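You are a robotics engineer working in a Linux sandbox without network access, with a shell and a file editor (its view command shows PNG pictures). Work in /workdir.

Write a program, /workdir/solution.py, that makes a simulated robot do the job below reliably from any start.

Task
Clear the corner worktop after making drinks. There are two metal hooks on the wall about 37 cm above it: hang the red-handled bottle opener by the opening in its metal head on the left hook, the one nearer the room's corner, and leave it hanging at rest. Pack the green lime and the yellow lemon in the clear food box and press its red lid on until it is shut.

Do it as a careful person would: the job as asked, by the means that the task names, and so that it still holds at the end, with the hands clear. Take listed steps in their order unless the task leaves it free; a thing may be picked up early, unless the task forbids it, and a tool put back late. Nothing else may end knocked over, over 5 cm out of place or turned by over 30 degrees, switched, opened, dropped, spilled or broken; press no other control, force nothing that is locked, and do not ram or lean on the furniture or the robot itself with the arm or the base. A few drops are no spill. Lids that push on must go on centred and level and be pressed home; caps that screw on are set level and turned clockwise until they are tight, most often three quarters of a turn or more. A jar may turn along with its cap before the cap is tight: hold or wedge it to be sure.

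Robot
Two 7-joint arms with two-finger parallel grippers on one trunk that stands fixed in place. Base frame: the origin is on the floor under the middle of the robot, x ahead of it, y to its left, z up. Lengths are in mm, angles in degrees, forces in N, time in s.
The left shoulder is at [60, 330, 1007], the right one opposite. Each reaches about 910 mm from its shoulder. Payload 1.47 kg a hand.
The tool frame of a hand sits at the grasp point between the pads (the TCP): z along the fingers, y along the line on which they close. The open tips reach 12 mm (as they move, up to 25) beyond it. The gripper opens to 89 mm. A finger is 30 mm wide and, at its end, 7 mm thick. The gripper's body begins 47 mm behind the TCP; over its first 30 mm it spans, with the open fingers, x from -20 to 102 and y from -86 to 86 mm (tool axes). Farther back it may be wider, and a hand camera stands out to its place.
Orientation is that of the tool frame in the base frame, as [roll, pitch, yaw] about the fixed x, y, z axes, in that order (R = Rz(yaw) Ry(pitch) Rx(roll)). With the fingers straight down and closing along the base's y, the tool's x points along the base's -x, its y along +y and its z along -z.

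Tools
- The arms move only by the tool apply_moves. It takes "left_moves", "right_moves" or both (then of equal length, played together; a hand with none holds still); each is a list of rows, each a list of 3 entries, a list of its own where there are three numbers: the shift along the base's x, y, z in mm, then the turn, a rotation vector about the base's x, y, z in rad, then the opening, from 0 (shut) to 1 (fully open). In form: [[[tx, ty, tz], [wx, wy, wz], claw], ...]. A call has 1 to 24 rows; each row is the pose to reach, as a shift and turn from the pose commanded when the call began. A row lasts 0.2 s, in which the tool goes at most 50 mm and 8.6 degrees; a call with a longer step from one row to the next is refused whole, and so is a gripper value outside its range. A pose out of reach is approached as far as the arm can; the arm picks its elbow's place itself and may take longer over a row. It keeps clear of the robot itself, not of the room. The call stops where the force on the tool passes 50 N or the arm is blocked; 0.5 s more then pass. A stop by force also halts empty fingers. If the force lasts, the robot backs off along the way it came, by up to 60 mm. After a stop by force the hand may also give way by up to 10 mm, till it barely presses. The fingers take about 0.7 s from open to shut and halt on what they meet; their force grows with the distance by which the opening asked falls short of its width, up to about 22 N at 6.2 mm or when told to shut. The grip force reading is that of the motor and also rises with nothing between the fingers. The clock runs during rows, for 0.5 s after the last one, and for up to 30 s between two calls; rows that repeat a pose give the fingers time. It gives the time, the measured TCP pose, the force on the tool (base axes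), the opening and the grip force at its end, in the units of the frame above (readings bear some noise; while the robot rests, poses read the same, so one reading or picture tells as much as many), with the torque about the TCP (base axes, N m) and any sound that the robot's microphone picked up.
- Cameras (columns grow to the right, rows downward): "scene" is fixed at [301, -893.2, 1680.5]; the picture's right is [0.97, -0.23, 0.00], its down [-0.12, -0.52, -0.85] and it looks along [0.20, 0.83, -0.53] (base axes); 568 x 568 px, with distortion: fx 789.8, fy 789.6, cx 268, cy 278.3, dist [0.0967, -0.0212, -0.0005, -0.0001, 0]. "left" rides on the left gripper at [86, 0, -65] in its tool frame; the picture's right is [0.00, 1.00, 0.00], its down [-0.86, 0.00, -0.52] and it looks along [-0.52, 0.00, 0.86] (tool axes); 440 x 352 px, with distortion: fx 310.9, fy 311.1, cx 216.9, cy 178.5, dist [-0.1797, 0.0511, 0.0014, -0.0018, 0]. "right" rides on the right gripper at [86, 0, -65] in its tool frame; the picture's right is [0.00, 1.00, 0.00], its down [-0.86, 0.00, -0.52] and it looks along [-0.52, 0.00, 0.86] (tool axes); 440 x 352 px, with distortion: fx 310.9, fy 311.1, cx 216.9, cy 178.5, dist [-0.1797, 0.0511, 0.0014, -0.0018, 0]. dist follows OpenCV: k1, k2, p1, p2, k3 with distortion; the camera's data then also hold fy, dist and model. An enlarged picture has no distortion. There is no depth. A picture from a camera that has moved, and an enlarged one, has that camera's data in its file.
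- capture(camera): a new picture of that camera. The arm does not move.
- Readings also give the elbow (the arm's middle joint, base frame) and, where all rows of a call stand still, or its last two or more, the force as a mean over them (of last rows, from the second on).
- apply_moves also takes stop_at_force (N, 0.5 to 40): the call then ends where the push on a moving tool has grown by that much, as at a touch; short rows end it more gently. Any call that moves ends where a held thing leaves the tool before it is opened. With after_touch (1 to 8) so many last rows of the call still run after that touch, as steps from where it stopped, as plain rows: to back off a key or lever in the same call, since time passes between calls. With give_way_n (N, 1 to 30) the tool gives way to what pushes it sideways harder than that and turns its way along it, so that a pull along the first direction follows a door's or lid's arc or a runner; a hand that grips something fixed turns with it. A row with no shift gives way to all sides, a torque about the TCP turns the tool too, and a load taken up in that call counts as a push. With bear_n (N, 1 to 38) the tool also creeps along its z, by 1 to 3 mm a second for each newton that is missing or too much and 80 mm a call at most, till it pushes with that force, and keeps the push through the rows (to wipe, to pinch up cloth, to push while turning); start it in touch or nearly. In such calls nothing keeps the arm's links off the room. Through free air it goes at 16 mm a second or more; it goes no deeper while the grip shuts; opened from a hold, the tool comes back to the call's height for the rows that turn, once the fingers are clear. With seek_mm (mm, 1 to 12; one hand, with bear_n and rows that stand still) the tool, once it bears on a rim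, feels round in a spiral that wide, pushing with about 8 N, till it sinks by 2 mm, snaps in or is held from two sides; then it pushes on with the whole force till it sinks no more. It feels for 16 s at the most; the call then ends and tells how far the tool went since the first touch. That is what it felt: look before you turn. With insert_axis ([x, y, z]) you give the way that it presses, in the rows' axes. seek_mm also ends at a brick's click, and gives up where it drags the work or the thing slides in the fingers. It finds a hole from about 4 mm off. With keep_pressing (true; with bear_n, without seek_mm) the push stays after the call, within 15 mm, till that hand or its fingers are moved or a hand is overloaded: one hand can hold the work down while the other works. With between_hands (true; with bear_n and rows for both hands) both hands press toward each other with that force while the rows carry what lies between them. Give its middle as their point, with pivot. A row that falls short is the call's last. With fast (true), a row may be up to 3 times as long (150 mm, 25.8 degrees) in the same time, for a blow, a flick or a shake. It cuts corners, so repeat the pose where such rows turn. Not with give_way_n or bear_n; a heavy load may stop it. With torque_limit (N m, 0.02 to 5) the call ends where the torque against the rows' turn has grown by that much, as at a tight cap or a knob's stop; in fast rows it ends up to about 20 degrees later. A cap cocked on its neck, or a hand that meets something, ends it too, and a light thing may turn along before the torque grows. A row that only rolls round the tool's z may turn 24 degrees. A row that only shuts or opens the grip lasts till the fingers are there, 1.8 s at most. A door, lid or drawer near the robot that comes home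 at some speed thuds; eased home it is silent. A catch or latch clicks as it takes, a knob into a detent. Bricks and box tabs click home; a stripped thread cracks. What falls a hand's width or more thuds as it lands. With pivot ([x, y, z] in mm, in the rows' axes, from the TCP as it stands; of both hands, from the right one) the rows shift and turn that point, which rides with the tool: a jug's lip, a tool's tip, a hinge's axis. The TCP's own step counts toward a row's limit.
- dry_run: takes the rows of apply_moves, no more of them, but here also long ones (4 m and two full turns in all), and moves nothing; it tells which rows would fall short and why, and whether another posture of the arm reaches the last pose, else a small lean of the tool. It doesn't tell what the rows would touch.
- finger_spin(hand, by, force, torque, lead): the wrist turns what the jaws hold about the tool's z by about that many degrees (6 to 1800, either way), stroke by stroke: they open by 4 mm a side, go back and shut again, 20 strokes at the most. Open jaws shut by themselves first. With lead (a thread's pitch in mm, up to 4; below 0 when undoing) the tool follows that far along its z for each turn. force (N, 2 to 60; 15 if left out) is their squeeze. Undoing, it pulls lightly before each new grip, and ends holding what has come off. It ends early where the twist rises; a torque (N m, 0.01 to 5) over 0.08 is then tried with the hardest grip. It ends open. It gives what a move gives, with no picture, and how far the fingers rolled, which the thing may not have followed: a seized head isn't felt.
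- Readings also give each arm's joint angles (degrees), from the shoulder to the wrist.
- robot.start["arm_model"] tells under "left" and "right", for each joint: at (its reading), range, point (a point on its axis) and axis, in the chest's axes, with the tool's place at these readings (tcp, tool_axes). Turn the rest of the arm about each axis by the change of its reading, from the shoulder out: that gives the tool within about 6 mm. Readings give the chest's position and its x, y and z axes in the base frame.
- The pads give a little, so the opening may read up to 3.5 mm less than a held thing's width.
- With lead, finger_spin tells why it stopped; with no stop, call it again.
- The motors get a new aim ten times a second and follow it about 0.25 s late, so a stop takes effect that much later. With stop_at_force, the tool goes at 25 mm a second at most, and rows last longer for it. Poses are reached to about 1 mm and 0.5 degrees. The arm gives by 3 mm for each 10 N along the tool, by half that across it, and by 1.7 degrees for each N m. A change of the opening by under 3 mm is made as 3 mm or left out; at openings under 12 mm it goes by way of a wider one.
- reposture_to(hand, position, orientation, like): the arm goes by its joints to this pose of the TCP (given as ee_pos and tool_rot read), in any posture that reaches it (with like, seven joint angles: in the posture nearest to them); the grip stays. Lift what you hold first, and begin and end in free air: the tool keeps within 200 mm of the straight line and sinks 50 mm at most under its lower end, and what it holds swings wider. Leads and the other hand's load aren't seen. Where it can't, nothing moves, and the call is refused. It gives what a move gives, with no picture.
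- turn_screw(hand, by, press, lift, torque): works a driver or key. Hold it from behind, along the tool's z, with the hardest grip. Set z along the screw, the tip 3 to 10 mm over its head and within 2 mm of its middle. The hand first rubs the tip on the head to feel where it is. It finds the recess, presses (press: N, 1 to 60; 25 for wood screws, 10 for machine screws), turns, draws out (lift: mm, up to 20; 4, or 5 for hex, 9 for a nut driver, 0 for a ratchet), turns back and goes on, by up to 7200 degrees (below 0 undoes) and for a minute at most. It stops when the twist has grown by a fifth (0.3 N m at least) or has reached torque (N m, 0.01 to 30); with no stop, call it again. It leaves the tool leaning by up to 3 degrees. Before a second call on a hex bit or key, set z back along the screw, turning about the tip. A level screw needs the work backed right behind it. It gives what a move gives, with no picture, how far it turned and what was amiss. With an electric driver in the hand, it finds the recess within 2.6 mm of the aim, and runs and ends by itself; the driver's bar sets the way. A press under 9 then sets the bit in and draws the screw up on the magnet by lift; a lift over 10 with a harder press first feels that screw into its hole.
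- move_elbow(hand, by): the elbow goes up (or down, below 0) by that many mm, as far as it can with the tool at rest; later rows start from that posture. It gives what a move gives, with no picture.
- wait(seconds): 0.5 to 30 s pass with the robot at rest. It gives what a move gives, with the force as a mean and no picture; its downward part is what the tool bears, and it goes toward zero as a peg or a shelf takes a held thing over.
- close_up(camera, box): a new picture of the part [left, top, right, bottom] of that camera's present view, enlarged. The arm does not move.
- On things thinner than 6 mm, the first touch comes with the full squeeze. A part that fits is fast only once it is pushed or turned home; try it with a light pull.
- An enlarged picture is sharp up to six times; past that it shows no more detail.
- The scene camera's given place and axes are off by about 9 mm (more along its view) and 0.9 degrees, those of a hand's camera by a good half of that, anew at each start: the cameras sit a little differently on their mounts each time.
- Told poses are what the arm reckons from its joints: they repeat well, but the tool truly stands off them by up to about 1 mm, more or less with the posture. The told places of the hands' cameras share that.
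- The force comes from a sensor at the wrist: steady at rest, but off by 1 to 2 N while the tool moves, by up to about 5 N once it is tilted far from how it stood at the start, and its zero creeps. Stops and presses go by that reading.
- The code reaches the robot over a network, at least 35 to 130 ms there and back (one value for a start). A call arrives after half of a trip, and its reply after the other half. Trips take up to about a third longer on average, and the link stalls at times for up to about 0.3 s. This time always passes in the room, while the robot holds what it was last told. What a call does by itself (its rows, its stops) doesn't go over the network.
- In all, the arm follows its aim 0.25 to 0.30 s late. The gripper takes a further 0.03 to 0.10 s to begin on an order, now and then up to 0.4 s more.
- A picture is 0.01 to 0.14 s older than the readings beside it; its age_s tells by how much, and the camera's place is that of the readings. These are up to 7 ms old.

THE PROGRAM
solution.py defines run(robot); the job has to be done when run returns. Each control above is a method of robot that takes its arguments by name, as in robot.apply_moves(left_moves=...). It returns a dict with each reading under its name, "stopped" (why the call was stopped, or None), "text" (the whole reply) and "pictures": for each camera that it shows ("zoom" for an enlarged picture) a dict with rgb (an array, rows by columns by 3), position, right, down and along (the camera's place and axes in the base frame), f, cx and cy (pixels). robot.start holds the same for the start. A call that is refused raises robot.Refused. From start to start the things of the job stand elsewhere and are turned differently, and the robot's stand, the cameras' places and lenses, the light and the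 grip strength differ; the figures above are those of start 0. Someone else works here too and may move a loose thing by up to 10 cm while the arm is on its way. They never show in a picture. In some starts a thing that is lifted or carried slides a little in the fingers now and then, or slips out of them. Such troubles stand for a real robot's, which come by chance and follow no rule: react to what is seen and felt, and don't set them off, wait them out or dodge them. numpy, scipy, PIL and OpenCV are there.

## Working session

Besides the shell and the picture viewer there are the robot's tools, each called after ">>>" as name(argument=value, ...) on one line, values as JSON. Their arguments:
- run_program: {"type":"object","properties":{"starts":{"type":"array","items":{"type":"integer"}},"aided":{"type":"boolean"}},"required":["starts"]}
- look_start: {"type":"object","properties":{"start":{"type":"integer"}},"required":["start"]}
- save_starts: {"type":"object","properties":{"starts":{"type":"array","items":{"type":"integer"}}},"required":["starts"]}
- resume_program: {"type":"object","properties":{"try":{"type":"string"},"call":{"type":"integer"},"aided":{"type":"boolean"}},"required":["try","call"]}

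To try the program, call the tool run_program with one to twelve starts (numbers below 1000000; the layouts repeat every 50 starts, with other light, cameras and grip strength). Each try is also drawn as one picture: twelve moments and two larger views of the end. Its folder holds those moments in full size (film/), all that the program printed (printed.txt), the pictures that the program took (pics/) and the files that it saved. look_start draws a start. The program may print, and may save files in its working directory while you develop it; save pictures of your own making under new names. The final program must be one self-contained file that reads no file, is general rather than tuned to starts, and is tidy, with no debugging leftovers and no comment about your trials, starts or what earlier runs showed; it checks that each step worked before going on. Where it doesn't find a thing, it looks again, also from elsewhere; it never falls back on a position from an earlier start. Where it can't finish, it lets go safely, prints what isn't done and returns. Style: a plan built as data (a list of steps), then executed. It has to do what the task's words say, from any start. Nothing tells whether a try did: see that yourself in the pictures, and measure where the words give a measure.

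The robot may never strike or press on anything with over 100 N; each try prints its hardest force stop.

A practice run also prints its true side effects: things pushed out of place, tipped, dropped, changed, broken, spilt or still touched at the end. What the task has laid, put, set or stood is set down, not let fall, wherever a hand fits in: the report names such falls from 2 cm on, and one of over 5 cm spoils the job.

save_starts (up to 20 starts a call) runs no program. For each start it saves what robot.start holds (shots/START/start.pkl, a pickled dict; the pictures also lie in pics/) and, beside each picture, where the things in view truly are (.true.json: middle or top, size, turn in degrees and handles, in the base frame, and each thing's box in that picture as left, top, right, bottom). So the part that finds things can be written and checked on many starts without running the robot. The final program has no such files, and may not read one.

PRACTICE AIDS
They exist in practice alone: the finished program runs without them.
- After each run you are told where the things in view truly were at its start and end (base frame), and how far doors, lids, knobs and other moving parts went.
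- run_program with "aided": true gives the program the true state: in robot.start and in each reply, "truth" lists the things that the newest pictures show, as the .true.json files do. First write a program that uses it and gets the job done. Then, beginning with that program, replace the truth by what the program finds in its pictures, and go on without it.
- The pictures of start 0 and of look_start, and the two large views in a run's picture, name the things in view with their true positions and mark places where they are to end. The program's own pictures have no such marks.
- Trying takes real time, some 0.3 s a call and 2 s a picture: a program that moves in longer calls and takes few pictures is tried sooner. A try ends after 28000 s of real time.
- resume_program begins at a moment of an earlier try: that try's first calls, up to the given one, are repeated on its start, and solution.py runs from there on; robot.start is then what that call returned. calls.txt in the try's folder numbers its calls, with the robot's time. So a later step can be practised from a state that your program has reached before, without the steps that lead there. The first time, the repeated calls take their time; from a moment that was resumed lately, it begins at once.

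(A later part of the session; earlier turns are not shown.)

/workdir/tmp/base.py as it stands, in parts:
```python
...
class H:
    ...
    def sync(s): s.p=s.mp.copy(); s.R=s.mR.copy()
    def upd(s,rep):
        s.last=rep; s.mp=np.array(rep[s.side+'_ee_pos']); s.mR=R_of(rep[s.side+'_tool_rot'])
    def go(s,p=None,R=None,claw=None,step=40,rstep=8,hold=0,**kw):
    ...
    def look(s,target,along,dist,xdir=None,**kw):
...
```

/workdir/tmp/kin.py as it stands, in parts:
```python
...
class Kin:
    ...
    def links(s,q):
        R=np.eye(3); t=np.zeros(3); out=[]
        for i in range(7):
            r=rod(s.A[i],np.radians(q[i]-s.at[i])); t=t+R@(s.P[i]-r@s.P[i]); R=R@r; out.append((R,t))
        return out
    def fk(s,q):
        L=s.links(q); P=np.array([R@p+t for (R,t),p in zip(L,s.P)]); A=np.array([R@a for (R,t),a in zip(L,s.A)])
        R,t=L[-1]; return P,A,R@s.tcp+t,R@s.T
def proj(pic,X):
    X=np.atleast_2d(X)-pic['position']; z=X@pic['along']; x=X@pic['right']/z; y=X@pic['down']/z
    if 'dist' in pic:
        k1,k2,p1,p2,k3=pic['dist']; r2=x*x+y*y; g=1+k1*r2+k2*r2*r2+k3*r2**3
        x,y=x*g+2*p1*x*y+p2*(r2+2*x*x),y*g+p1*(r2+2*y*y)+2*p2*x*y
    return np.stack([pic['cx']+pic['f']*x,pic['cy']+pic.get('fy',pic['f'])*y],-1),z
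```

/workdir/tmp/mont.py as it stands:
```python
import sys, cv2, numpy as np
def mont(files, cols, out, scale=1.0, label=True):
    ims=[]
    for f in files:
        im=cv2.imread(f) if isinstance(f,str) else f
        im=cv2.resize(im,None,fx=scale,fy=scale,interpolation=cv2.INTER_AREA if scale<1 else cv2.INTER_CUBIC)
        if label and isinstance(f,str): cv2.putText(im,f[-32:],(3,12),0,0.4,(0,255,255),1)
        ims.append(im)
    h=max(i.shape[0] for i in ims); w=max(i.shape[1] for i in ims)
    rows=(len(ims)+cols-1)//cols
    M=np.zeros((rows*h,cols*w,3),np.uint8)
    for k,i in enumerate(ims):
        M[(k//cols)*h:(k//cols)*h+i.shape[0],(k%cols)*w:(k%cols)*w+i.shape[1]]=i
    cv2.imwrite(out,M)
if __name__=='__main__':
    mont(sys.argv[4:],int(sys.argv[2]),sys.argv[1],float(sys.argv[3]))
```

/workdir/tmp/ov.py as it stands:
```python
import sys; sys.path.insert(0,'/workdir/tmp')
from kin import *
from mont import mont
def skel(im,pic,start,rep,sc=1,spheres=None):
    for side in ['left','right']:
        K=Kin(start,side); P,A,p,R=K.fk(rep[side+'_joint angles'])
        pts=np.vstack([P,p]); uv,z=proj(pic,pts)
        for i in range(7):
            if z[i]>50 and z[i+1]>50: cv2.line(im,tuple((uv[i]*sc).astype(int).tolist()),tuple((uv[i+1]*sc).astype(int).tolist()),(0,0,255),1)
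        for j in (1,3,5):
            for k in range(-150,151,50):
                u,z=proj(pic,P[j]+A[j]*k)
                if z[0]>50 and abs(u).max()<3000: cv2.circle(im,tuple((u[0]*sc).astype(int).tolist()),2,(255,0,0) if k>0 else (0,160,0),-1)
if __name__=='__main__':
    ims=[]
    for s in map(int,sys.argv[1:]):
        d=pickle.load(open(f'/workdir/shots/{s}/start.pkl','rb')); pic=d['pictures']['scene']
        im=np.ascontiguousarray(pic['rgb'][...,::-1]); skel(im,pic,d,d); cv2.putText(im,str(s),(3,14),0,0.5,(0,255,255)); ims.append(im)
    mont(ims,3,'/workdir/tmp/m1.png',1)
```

View /workdir/tmp/m1.png

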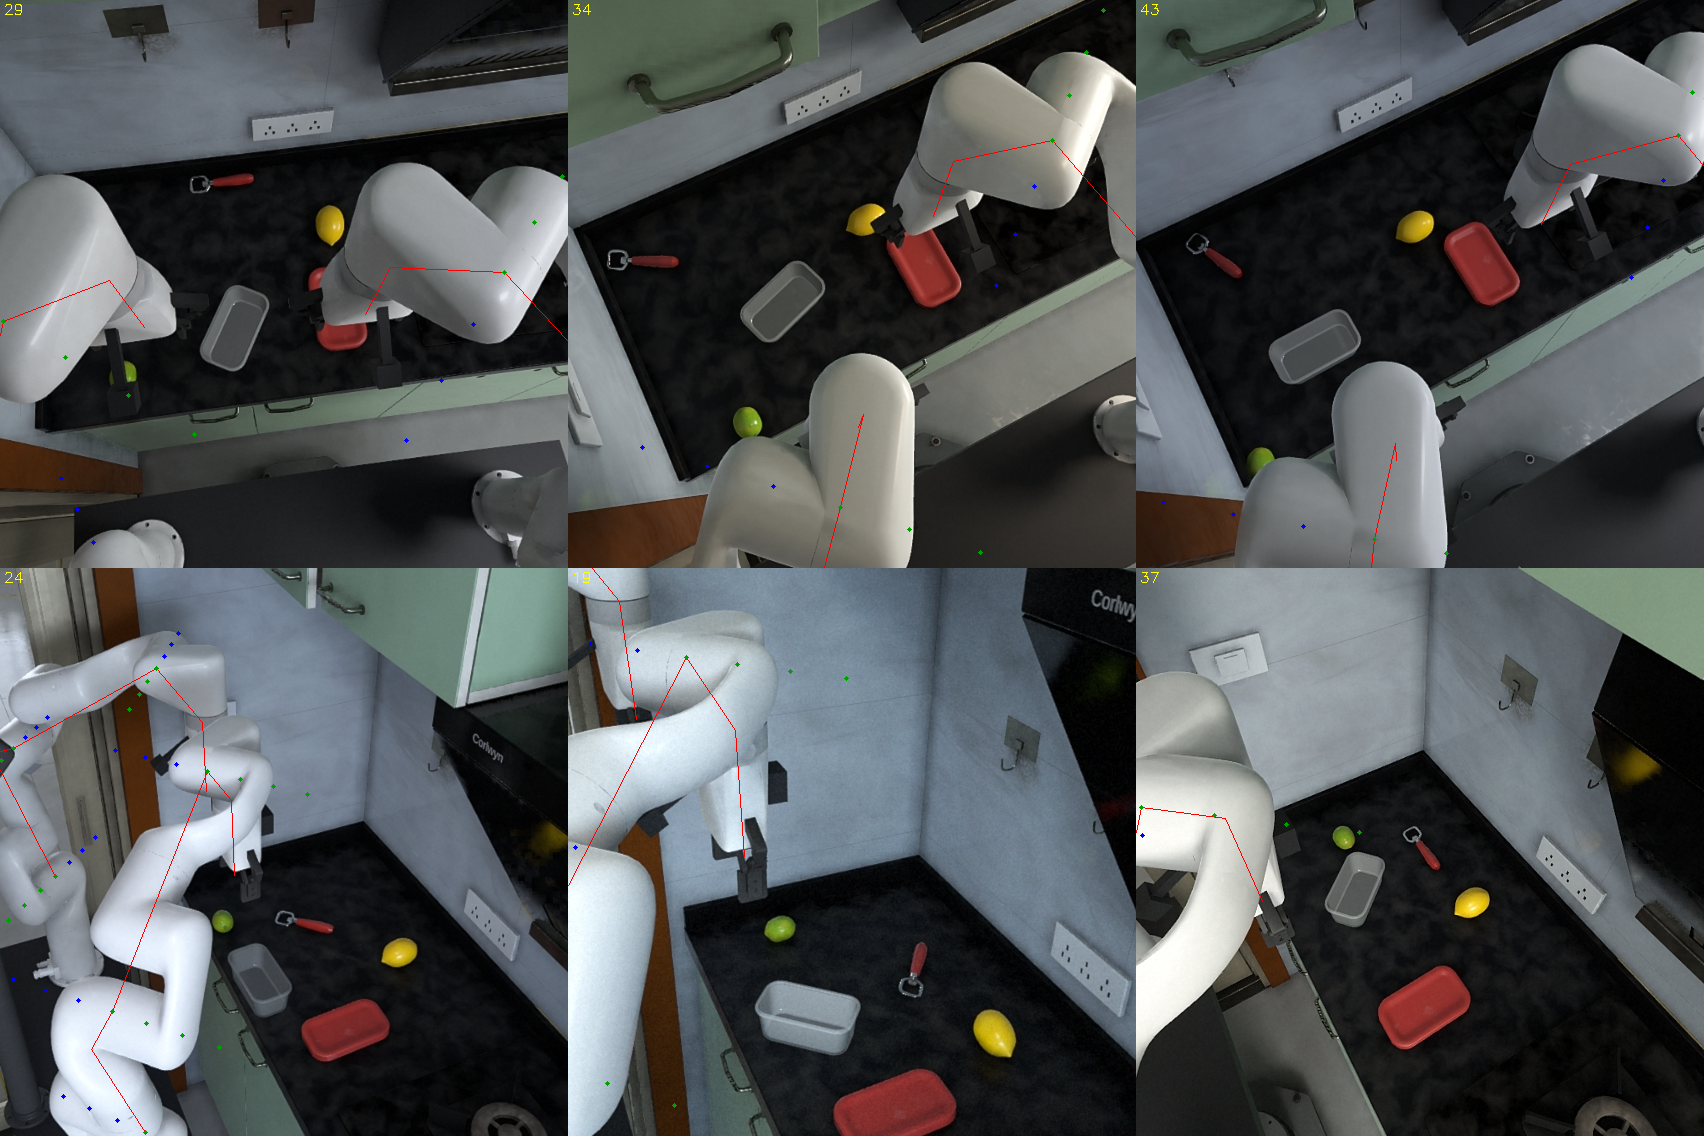

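```bash
cd /workdir && cat tmp/base.py tmp/kin.py > tmp/lib.py && cat >> tmp/lib.py <<'E'
def rpy(R): return Rot.from_matrix(R).as_euler('xyz',degrees=True).tolist()
def joints(robot,h,q):
    K=Kin(robot.start,h.side); P,A,p,R=K.fk(q)
    t0=h.last['t']
    try:
        rep=robot.reposture_to(hand=h.side,position=p.tolist(),orientation=rpy(R),like=list(map(float,q)))
    except robot.Refused as e:
        print('REFUSED',q,e); return None
    h.upd(rep); h.sync(); print(h.side,'t',rep['t'],'want',q,'got',rep[h.side+'_joint angles'],p.round(1),h.mp,rep['stopped'],[k for k in rep if not k.startswith(('left_','right_','chest'))])
    return rep
LOG=[]
def shot(robot,tag,cam='scene',box=None):
    rep=robot.capture(camera=cam) if box is None else robot.close_up(camera=cam,box=box)
    st=robot.wait(seconds=0.5)
    LOG.append((tag,list(rep['pictures'].values())[0],{k:v for k,v in st.items() if k!='pictures'}))
    pickle.dump((robot.start,LOG),open('log.pkl','wb'))
E
cat tmp/lib.py > solution.py; cat >> solution.py <<'E'
def run(robot):
    L=H(robot,'left'); Rr=H(robot,'right')
    L.go([330,330,1280])
    L.look([300,-330,1200],[0.0,-1,0.0],620)
    joints(robot,Rr,[0,0,0,90,0,90,0]); shot(robot,'a','left'); shot(robot,'a')
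    joints(robot,Rr,[0,0,0,90,0,90,90]); shot(robot,'a','left')
    joints(robot,Rr,[0,-20,0,100,90,90,0]); shot(robot,'a','left'); shot(robot,'a')
    joints(robot,Rr,[0,-20,0,100,-90,90,0]); shot(robot,'a','left')
    joints(robot,Rr,[-90,0,0,90,0,90,0]); shot(robot,'a','left')
    joints(robot,Rr,[0,40,-80,70,0,90,0]); shot(robot,'a','left'); shot(robot,'a')
    joints(robot,Rr,[0,0,0,90,0,90,0])
    # into the hob
    joints(robot,Rr,[0,40,0,100,0,40,0])
    joints(robot,Rr,[0,0,0,90,0,90,0])
    joints(robot,Rr,[0,0,0,90,0,90,10])
    joints(robot,Rr,[0,1,0,90,0,90,10])
    joints(robot,Rr,[20,1,-20,90,0,90,10])
    joints(robot,Rr,[20,1,-20,90,0,90,170])
    joints(robot,Rr,[20,1,-20,90,0,90,-170])
E
```

```text
(no output)
```

>>> run_program(starts=[24])

```text
start 24: the program ran to its end; ended at 53 s after 34 calls; force stops 1, the hardest at 181 N; side effects: none; picture: runs/007_start24/film.png
truly, at the start (base frame, mm): bottle opener middle [571.0, 186.0, 812.0], turned 134.0 degrees; left corner hook top [853.0, 158.0, 1172.0], turned -90.0 degrees; lime middle [394.0, 257.0, 823.0], turned -99.0 degrees; food box middle [395.0, 42.0, 830.0], turned -88.0 degrees; lemon middle [710.0, 0.0, 828.0], turned 0.0 degrees
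truly, at the end (base frame, mm): bottle opener middle [571.0, 186.0, 812.0], turned 134.0 degrees; left corner hook top [853.0, 158.0, 1172.0], turned -90.0 degrees; lime middle [394.0, 257.0, 823.0], turned -99.0 degrees; food box middle [395.0, 42.0, 830.0], turned -88.0 degrees; lemon middle [710.0, 0.0, 828.0], turned 0.0 degrees; light switch middle [455.0, 440.0, 1236.0], turned to 6.0 degrees (shut -6.0, open 6.0); left burner cap middle [645.0, -462.0, 841.0], turned 0.0 degrees; left pan support middle [645.0, -461.0, 835.0], turned 0.0 degrees; lid middle [509.0, -130.0, 813.0], turned 0.0 degrees; left hob knob middle [498.0, -628.0, 819.0], turned to 0.0 degrees (shut 0.0, open 160.0)
truly, parts that move: light switch turns from -6 (shut) to 6 (open) degrees: 6 at the start, 6 to 6 on the way, 6 at the end; left hob knob turns from 0 (shut) to 160 (open) degrees: 0 at the start, 0 to 0 on the way, 0 at the end
far', 'pictures']
right t 34.6 want [0, 0, 0, 90, 0, 90, 0] got [7.0, -0.2, -6.9, 90.2, 0.0, 89.9, 0.0] [ 531.  -330.  1130.7] [ 530.6 -329.5 1130.8] None ['stopped', 'text', 't', 'the left forearm leant on something, up to 11 N', 'hardest press of base, trunk or arm so far', 'stops so far', 'pictures']
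right t 36.3 want [0, 40, 0, 100, 0, 40, 0] got [1.8, 32.4, -1.8, 96.4, 0.1, 52.4, 0.4] [ 644.1 -330.   738.4] [ 647.7 -330.7  823.6] stopped (right hand): the force on the tool passed its limit at 181 N (the readings are from after the stop); the commanded pose is now the measured one ['stopped', 'text', 't', 'the left forearm leant on something, up to 21 N', 'hardest press of base, trunk or arm so far', 'stops so far', 'stopped (right hand)', 'pictures']
right t 37.9 want [0, 0, 0, 90, 0, 90, 0] got [1.6, 0.1, -1.6, 89.9, 0.0, 90.0, 0.2] [ 531.  -330.  1130.7] [ 530.7 -330.5 1130.6] None ['stopped', 'text', 't', 'the left forearm leant on something, up to 13 N', 'hardest press of base, trunk or arm so far', 'stops so far', 'pictures']
right t 39.0 want [0, 0, 0, 90, 0, 90, 10] got [1.6, 0.0, -1.6, 90.0, 0.0, 90.0, 9.9] [ 531.  -330.  1130.7] [ 531.  -330.6 1130.8] None ['stopped', 'text', 't', 'the left forearm leant on something, up to 9 N', 'hardest press of base, trunk or arm so far', 'stops so far', 'pictures']
right t 39.9 want [0, 1, 0, 90, 0, 90, 10] got [1.6, 1.0, -1.6, 89.9, 0.0, 90.1, 9.8] [ 533.1 -330.  1122.5] [ 532.8 -330.6 1122.9] None ['stopped', 'text', 't', 'the left forearm leant on something, up to 10 N', 'hardest press of base, trunk or arm so far', 'stops so far', 'pictures']
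right t 41.1 want [20, 1, -20, 90, 0, 90, 10] got [1.6, 1.1, -1.6, 89.9, 0.0, 90.0, 9.9] [ 532.9 -329.3 1123. ] [ 533.2 -330.2 1122.4] None ['stopped', 'text', 't', 'the left forearm leant on something, up to 9 N', 'hardest press of base, trunk or arm so far', 'stops so far', 'pictures']
right t 45.0 want [20, 1, -20, 90, 0, 90, 170] got [2.5, 1.1, -2.2, 89.8, -0.5, 90.2, 170.2] [ 533.1 -329.4 1123. ] [ 533. -330. 1123.] None ['stopped', 'text', 't', 'the left forearm leant on something, up to 10 N', 'hardest press of base, trunk or arm so far', 'stops so far', 'pictures']
right t 52.5 want [20, 1, -20, 90, 0, 90, -170] got [0.0, 0.8, 0.2, 90.2, -0.4, 89.7, -169.5] [ 533.  -329.4 1123. ] [ 533.1 -330.3 1123.4] None ['stopped', 'text', 't', 'the left forearm leant on something, up to 10 N', 'hardest press of base, trunk or arm so far', 'stops so far', 'pictures']
```

```bash
cd /workdir && head -12 runs/007_start24/printed.txt | cut -c1-330; python3 - <<'E'
import sys; sys.path.insert(0,'tmp')
from ov import *
st,LOG=pickle.load(open('runs/007_start24/log.pkl','rb'))
print(LOG[-1][2]['text'])
ims=[]
for tag,pic,rep in LOG:
    sc=1 if pic['rgb'].shape[0]>400 else 1.4
    im=cv2.resize(np.ascontiguousarray(pic['rgb'][...,::-1]),None,fx=sc,fy=sc); skel(im,pic,st,rep,sc); ims.append(im)
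mont(ims,3,'tmp/m1.png',1)
E
```

```text
left t 1.6 cmd [ 330.  330. 1280.] at [ 329.9  321.9 1277.9] [179.2, -0.4, 179.2] F [-0.1, 0.1, 0.2] T [0.0, -0.03, 0.0] w 88.7 0.1 q [44.3, -27.6, -22.6, 85.5, -12.5, 120.4, -163.0] None 
left t 2.5 cmd [ 300.   189.8 1239.9] at [ 329.4  321.7 1277.8] [179.2, 0.1, 178.6] F [0.1, -0.1, 0.0] T [0.01, 0.0, 0.0] w 88.7 0.1 q [44.6, -28.1, -22.2, 85.9, -12.8, 120.0, -163.1] stopped in row 2 (left hand): the arm was blocked (forearm on something outside); the commanded pose is now the measured one 
right t 6.0 want [0, 0, 0, 90, 0, 90, 0] got [11.1, 0.1, -11.2, 89.9, 0.1, 90.1, -0.2] [ 531.  -330.  1130.7] [ 530.9 -330.2 1130.5] None ['stopped', 'text', 't', 'the left forearm leant on something, up to 9 N', 'hardest press of base, trunk or arm so far', 'stops so far', 'pictures']
right t 11.2 want [0, 0, 0, 90, 0, 90, 90] got [10.4, -0.1, -10.4, 90.2, 0.1, 89.7, 89.8] [ 531.1 -330.  1130.7] [ 531.3 -330.1 1130.6] None ['stopped', 'text', 't', 'the left forearm leant on something, up to 7 N', 'hardest press of base, trunk or arm so far', 'stops so far', 'pictures']
right t 15.0 want [0, -20, 0, 100, 90, 90, 0] got [1.8, -20.0, -1.2, 100.1, 89.6, 89.5, -0.1] [ 407.7  -83.3 1449.5] [ 407.3  -83.2 1448.9] None ['stopped', 'text', 't', 'the left forearm leant on something, up to 9 N', 'hardest press of base, trunk or arm so far', 'stops so far', 'pictures']
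right t 21.9 want [0, -20, 0, 100, -90, 90, 0] got [-0.3, -20.2, 0.1, 100.1, -89.9, 89.6, -0.3] [ 407.8 -577.  1449.2] [ 407.6 -577.7 1449.1] None ['stopped', 'text', 't', 'the left forearm leant on something, up to 9 N', 'hardest press of base, trunk or arm so far', 'stops so far', 'pictures']
right t 25.8 want [-90, 0, 0, 90, 0, 90, 0] got [-82.3, 0.1, -7.6, 89.8, -0.2, 90.2, 0.1] [  60.1 -801.1 1130.7] [  59.6 -801.3 1130.9] None ['stopped', 'text', 't', 'the left forearm leant on something, up to 9 N', 'hardest press of base, trunk or arm so far', 'stops so far', 'pictures']
right t 29.5 want [0, 40, -80, 70, 0, 90, 0] got [0.0, 38.5, -78.3, 70.3, -2.0, 89.8, 1.0] [ 305.1 -826.  1163. ] [ 305.1 -826.1 1163. ] None ['stopped', 'text', 't', 'the left forearm leant on something, up to 10 N', 'hardest press of base, trunk or arm so far', 'stops so far', 'pictures']
right t 34.6 want [0, 0, 0, 90, 0, 90, 0] got [7.0, -0.2, -6.9, 90.2, 0.0, 89.9, 0.0] [ 531.  -330.  1130.7] [ 530.6 -329.5 1130.8] None ['stopped', 'text', 't', 'the left forearm leant on something, up to 11 N', 'hardest press of base, trunk or arm so far', 'stops so far', 'pictures']
right t 36.3 want [0, 40, 0, 100, 0, 40, 0] got [1.8, 32.4, -1.8, 96.4, 0.1, 52.4, 0.4] [ 644.1 -330.   738.4] [ 647.7 -330.7  823.6] stopped (right hand): the force on the tool passed its limit at 181 N (the readings are from after the stop); the commanded pose is now the measured one ['stopped', 'text', 't', 'the left forearm 
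right t 37.9 want [0, 0, 0, 90, 0, 90, 0] got [1.6, 0.1, -1.6, 89.9, 0.0, 90.0, 0.2] [ 531.  -330.  1130.7] [ 530.7 -330.5 1130.6] None ['stopped', 'text', 't', 'the left forearm leant on something, up to 13 N', 'hardest press of base, trunk or arm so far', 'stops so far', 'pictures']
right t 39.0 want [0, 0, 0, 90, 0, 90, 10] got [1.6, 0.0, -1.6, 90.0, 0.0, 90.0, 9.9] [ 531.  -330.  1130.7] [ 531.  -330.6 1130.8] None ['stopped', 'text', 't', 'the left forearm leant on something, up to 9 N', 'hardest press of base, trunk or arm so far', 'stops so far', 'pictures']
t: 32.1
left_ee_pos: [329.6, 321.6, 1278.0]
left_tool_rot: [179.2, 0.1, 178.6]
left_force: [0.1, 0.1, -0.1]
left_mean force: [0.06, 0.08, -0.16]
left_ft_torque: [-0.01, 0.01, 0.0]
left_width: 88.7
left_gripper_force: 0.0
left_joint angles: [44.6, -28.1, -22.2, 85.8, -12.8, 120.0, -163.1]
left_elbow: [6.0, 411.1, 1288.1]
right_ee_pos: [304.9, -826.4, 1162.5]
right_tool_rot: [140.1, -8.9, -69.4]
right_force: [-0.3, -0.3, -0.5]
right_mean force: [-0.18, -0.14, -0.36]
right_ft_torque: [-0.02, 0.01, 0.02]
right_width: 88.7
right_gripper_force: 0.1
right_joint angles: [-0.3, 38.6, -78.0, 70.1, -1.9, 89.9, 0.9]
right_elbow: [250.9, -382.1, 1229.1]
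the left forearm leant on something, up to 8 N
chest position: [-0.0, -0.4, 1007.1]
chest axes: [[1.0, 0.0, 0.0001], [0.0, 1.0, 0.0004], [-0.0001, -0.0004, 1.0]]
hardest press of base, trunk or arm so far: 31 N
stops so far: 1
```

View /workdir/tmp/m1.png

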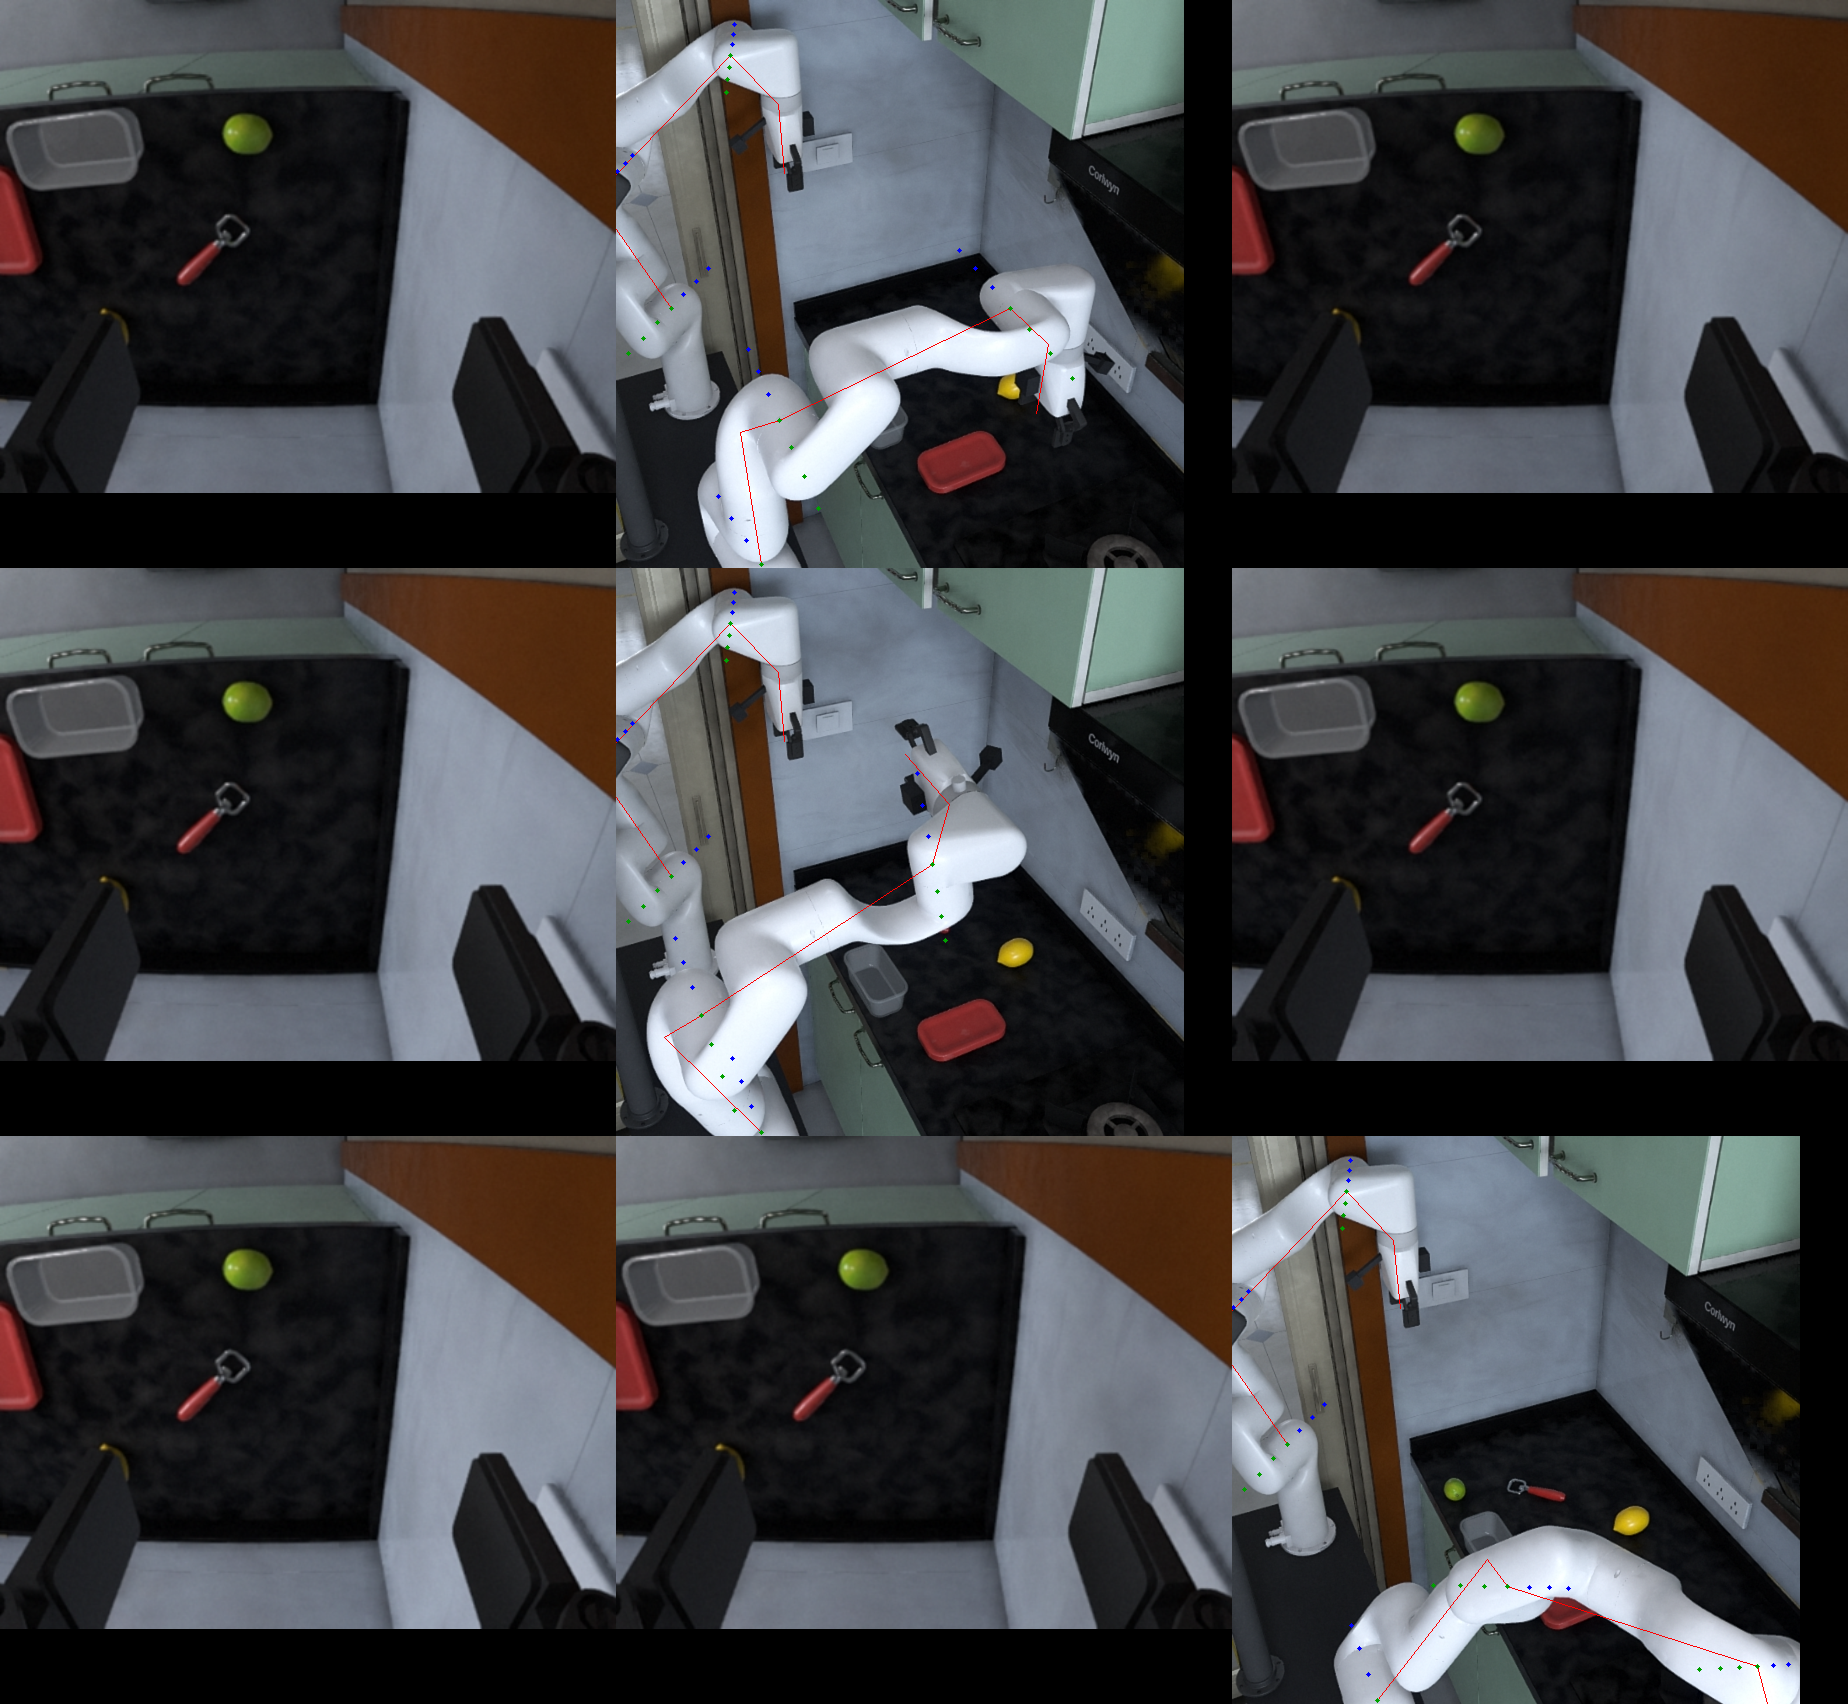

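```bash
cd /workdir && cat tmp/lib.py > solution.py; cat >> solution.py <<'E'
def run(robot):
    L=H(robot,'left'); Rr=H(robot,'right')
    joints(robot,Rr,[0,-20,0,90,0,90,0])
    L.go([330,200,1250])
    L.look([250,-330,1250],[0.0,-1,0.0],620)
    shot(robot,'a','left')
    joints(robot,Rr,[0,-20,0,90,0,90,90]); shot(robot,'a','left')
    joints(robot,Rr,[-10,-30,0,100,-90,90,0]); shot(robot,'a','left')
    joints(robot,Rr,[-30,-30,0,100,90,90,0]); shot(robot,'a','left')
    joints(robot,Rr,[-90,-20,0,90,0,90,0]); shot(robot,'a','left')
    joints(robot,Rr,[0,50,-85,30,0,0,0]); shot(robot,'a','left')
    joints(robot,Rr,[0,-20,0,90,0,90,0])
    joints(robot,Rr,[20,10,0,100,0,70,0]); 
    L.look(Rr.mp+[0,0,80],[0.1,-1,-0.3],420); shot(robot,'h','left',[110,66,330,286])
    joints(robot,Rr,[20,10,0,100,0,70,90]); shot(robot,'h','left',[110,66,330,286])
    Rr.go(claw=0.35,hold=4); shot(robot,'h','left',[110,66,330,286])
    Rr.go(claw=0.0,hold=4); shot(robot,'h','left',[110,66,330,286])
    joints(robot,Rr,[20,10,0,100,0,70,-90]); shot(robot,'h','left',[110,66,330,286])
    Rr.go(claw=0.7,hold=4); shot(robot,'h','left',[110,66,330,286])
E
cat > tmp/model.py <<'E'
import numpy as np
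# link index (0-based joint after which it rides), points in zero config of the right arm with outer = -y
CAPS=[(0,(0,0,-200),(0,0,0),52),(1,(0,75,0),(0,75,70),45),(1,(0,60,100),(0,0,150),48),(2,(0,0,150),(0,0,200),48),(2,(0,0,200),(52.5,0,293),48),(2,(52.5,15,293),(52.5,-40,293),48),
(3,(52.5,-80,293),(-20,-80,390),42),(3,(-20,-70,390),(-25,0,410),44),(3,(-25,0,410),(-25,0,490),44),(4,(-25,0,490),(-25,-70,570),36),(4,(-25,-70,570),(-25,-62,635),38),
(5,(-25,10,635),(-25,-30,635),40),(5,(-25,0,635),(-101,0,625),42),(5,(-101,0,625),(-101,0,732),41)]
def caps(K,q,side):
    L0=K.links(np.zeros(7)); L=K.links(q); out=[]; m=np.array([1,1 if side=='right' else -1,1])
    for i,a,b,r in CAPS:
        R0,t0=L0[i]; R,t=L[i]
        f=lambda p: R@(R0.T@(np.array(p)*m+K.P[0]-t0))+t
        out.append((f(a),f(b),r))
    return out
E
cat >> tmp/ov.py <<'E'
def outline(im,pic,start,rep,sc,sides=('left','right')):
    import model
    for side in sides:
        K=Kin(start,side); M=np.zeros(im.shape[:2],np.uint8)
        for a,b,r in model.caps(K,rep[side+'_joint angles'],side):
            for t in np.linspace(0,1,10):
                c=a+(b-a)*t; v=c-pic['position']; d=np.linalg.norm(v); v/=d
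                if d<r*1.5 or v@pic['along']<0.65: continue
                e1=np.cross(v,[0.1,0.2,1]); e1/=np.linalg.norm(e1); e2=np.cross(v,e1); th=np.linspace(0,6.28,24)[:,None]
                uv,z=proj(pic,c+r*(np.cos(th)*e1+np.sin(th)*e2)); cv2.fillConvexPoly(M,(uv*sc).astype(np.int32),255)
        cs,_=cv2.findContours(M,cv2.RETR_LIST,cv2.CHAIN_APPROX_NONE); cv2.drawContours(im,cs,-1,(0,0,255),1)
E
```

```text
(no output)
```

>>> run_program(starts=[13])

```text
start 13: the program ran to its end; ended at 45 s after 40 calls; force stops 4, the hardest at 78 N; side effects: none; picture: runs/008_start13/film.png
truly, at the start (base frame, mm): bottle opener middle [691.0, 384.0, 812.0], turned 83.0 degrees; left corner hook top [753.0, 258.0, 1172.0], turned -90.0 degrees; lime middle [385.0, 468.0, 823.0], turned -93.0 degrees; food box middle [526.0, 240.0, 830.0], turned 29.0 degrees; lemon middle [698.0, 112.0, 828.0], turned 2.0 degrees; lid middle [409.0, -30.0, 813.0], turned 0.0 degrees
truly, at the end (base frame, mm): bottle opener middle [691.0, 384.0, 812.0], turned 83.0 degrees; left corner hook top [753.0, 258.0, 1172.0], turned -90.0 degrees; lime middle [385.0, 468.0, 823.0], turned -93.0 degrees; food box middle [526.0, 240.0, 830.0], turned 29.0 degrees; lemon middle [698.0, 112.0, 828.0], turned 2.0 degrees; left burner cap middle [545.0, -362.0, 841.0], turned 0.0 degrees; left pan support middle [545.0, -362.0, 835.0], turned 0.0 degrees
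 leant on something, up to 12 N', 'stops so far', 'pictures']
REFUSED [0, 50, -85, 30, 0, 0, 0] it found no way there; nothing moved
right t 26.8 want [0, -20, 0, 90, 0, 90, 0] got [-0.4, -23.1, -1.0, 94.1, 1.5, 86.5, 1.1] [ 460.2 -329.9 1284.3] [ 455.9 -335.6 1283.5] None ['stopped', 'text', 't', 'the left forearm leant on something, up to 23 N', 'stops so far', 'pictures']
right t 27.9 want [20, 10, 0, 100, 0, 70, 0] got [0.3, -25.4, -0.8, 98.6, 3.1, 80.9, 0.6] [ 555.1 -149.7  995.3] [ 463.3 -321.9 1278.9] stopped (right hand): the force on the tool passed its limit at 78 N (the readings are from after the stop); the commanded pose is now the measured one ['stopped', 'text', 't', 'the left forearm leant on something, up to 17 N', 'stops so far', 'stopped (right hand)', 'pictures']
left t 28.8 cmd [ 433.9  -28.3 1488.6] at [ 315.6  192.3 1265.2] [-172.0, 11.0, 162.3] F [-0.1, -0.1, -0.2] T [0.01, -0.01, 0.0] w 88.9 0.0 q [67.6, -38.5, -20.7, 99.4, -12.0, 103.1, -153.1] stopped in row 2 (left hand): the arm was blocked; the commanded pose is now the measured one 
right t 31.4 want [20, 10, 0, 100, 0, 70, 90] got [2.4, -25.6, -0.3, 103.8, 2.3, 74.6, 12.3] [ 555.1 -149.7  995.3] [ 479.9 -306.7 1255.6] stopped (right hand): the force on the tool passed its limit at 65 N (the readings are from after the stop); the commanded pose is now the measured one ['stopped', 'text', 't', 'the left forearm leant on something, up to 18 N', 'stops so far', 'stopped (right hand)', 'pictures']
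right t 34.6 cmd [ 479.9 -306.7 1255.6] at [ 479.  -306.8 1256.2] [-171.2, -25.8, -12.4] F [-4.5, -0.4, -1.3] T [0.04, -0.35, -0.16] w 31.7 0.1 q [2.4, -25.4, -0.3, 103.4, 2.2, 75.0, 12.4] None 
right t 37.7 cmd [ 479.9 -306.7 1255.6] at [ 478.8 -306.5 1256.3] [-171.3, -25.7, -12.5] F [-1.6, -0.2, -0.5] T [0.02, -0.06, -0.09] w 0.0 23.0 q [2.4, -25.4, -0.2, 103.3, 2.1, 75.2, 12.6] None 
right t 40.3 want [20, 10, 0, 100, 0, 70, -90] got [4.9, -25.3, -1.5, 107.1, 2.4, 70.1, 1.5] [ 555.1 -149.7  995.3] [ 491.7 -297.4 1237.9] stopped (right hand): the force on the tool passed its limit at 69 N (the readings are from after the stop); the commanded pose is now the measured one ['stopped', 'text', 't', 'the left forearm leant on something, up to 15 N', 'stops so far', 'stopped (right hand)', 'pictures']
right t 43.7 cmd [ 491.7 -297.4 1237.9] at [ 491.5 -298.  1238.2] [-175.9, -27.8, 0.9] F [-2.7, 0.5, -0.8] T [-0.05, -0.18, -0.06] w 61.9 0.0 q [4.9, -25.2, -1.6, 107.0, 2.4, 70.4, 1.2] None
```

```bash
cd /workdir && cat > tmp/v1.py <<'E'
import sys; sys.path.insert(0,'tmp')
from ov import *
st,LOG=pickle.load(open('runs/008_start13/log.pkl','rb'))
ims=[]
for tag,pic,rep in LOG:
    if tag!='a': continue
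    sc=1.45
    im=cv2.resize(np.ascontiguousarray(pic['rgb'][...,::-1]),None,fx=sc,fy=sc); outline(im,pic,st,rep,sc,['right']); ims.append(im[::-1,::-1])
mont(ims,3,'tmp/m1.png',1)
E
python3 tmp/v1.py
```

```text
(no output)
```

View /workdir/tmp/m1.png

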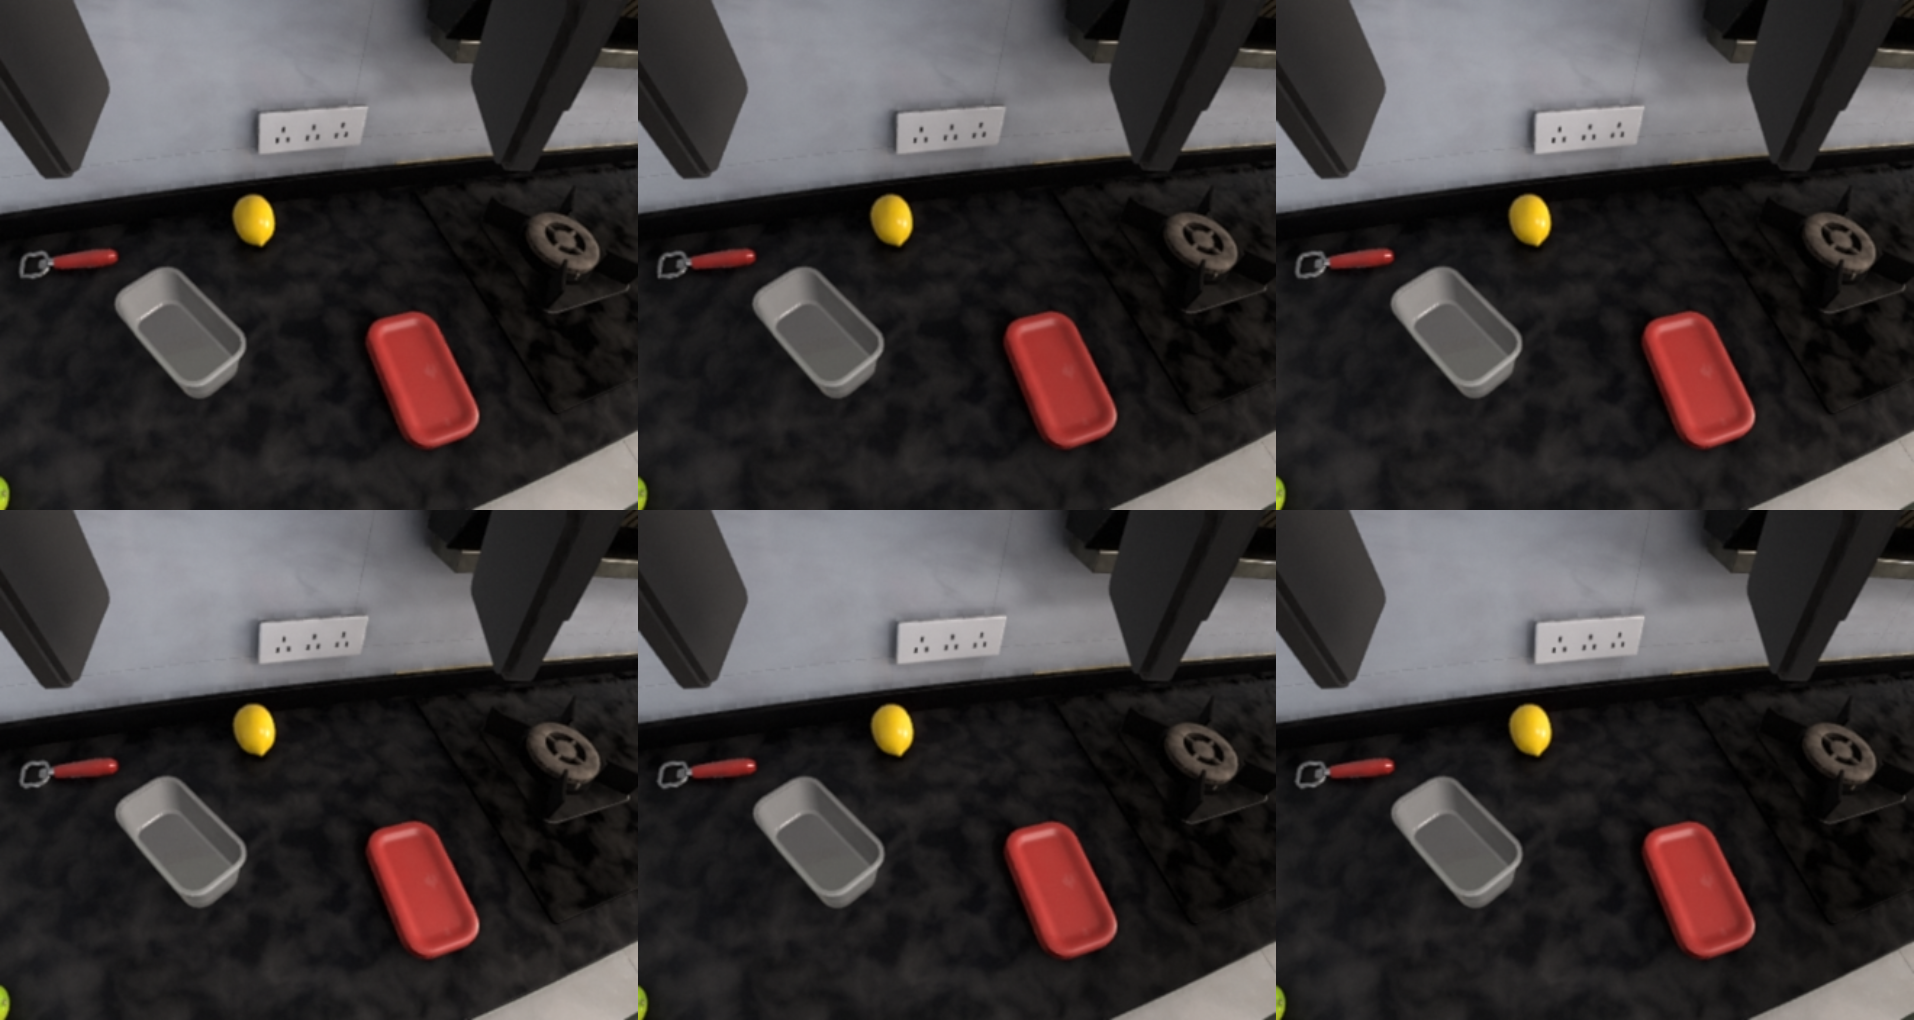

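```bash
cd /workdir && cat > tmp/geo.py <<'E'
import sys,json; sys.path.insert(0,'/workdir/tmp')
from kin import *
np.set_printoptions(precision=1,suppress=True,linewidth=150)
def truth(s):
    T={}
    for c in ['scene','left','right']:
        for t in json.load(open(f'/workdir/shots/{s}/pics/000_{c}.true.json'))['things']: T[t['name']]=t
    return T
def offset(s):
    T=truth(s)
    if 'left corner hook' in T: return np.array(T['left corner hook']['top'])-[853,158,1172]
    if 'light switch' in T: return np.array(T['light switch']['centre'])-[455,440,1236]
    return np.array(T['lid']['centre'])-[509,-130,813]
def load(s): return pickle.load(open(f'/workdir/shots/{s}/start.pkl','rb'))
def roompic(s,c):
    p=dict(load(s)['pictures'][c]); p['position']=p['position']-offset(s); return p
def ray(pic,u,v):
    K=np.array([[pic['f'],0,pic['cx']],[0,pic.get('fy',pic['f']),pic['cy']],[0,0,1]])
    x,y=cv2.undistortPoints(np.array([[[u,v]]],float),K,np.array(pic.get('dist',[0.]*5),float))[0,0]
    d=pic['along']+x*pic['right']+y*pic['down']; return d/np.linalg.norm(d)
def hit(pic,u,v,ax,val):
    d=ray(pic,u,v); return pic['position']+d*(val-pic['position'][ax])/d[ax]
def tri(*obs):
    A=np.zeros((3,3));b=np.zeros(3)
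    for pic,u,v in obs:
        d=ray(pic,u,v); M=np.eye(3)-np.outer(d,d); A+=M; b+=M@pic['position']
    X=np.linalg.solve(A,b); return X,[round(float(np.linalg.norm(np.cross(ray(p,u,v),X-p['position']))),1) for p,u,v in obs]
E
python3 - <<'E'
from tmp.geo import *
from mont import mont
ims=[]
for s,c in [(24,'scene'),(5,'scene'),(1,'scene'),(29,'scene'),(34,'scene'),(6,'scene')]:
    p=roompic(s,c); im=np.ascontiguousarray(p['rgb'][...,::-1]); im=(255*(im/255.)**0.6).astype(np.uint8); cv2.putText(im,str(s),(3,14),0,0.5,(0,255,255)); ims.append(im)
mont(ims,3,'tmp/m1.png',1)
p=roompic(0,'left')
for uv in [(380,92),(387,101),(334,291),(200,87),(200,293)]: print(uv,hit(p,*uv,2,800),hit(p,*uv,2,830))
E
```

```text
(380, 92) [349.9 449.5 800. ] [342.1 432.8 830. ]
(387, 101) [367.1 468.7 800. ] [358.3 451.  830. ]
(334, 291) [924.7 474.4 800. ] [886.2 456.4 830. ]
(200, 87) [349.4 104.8 800. ] [341.6 106.5 830. ]
(200, 293) [920.5  87.7 800. ] [882.3  90.3 830. ]
```

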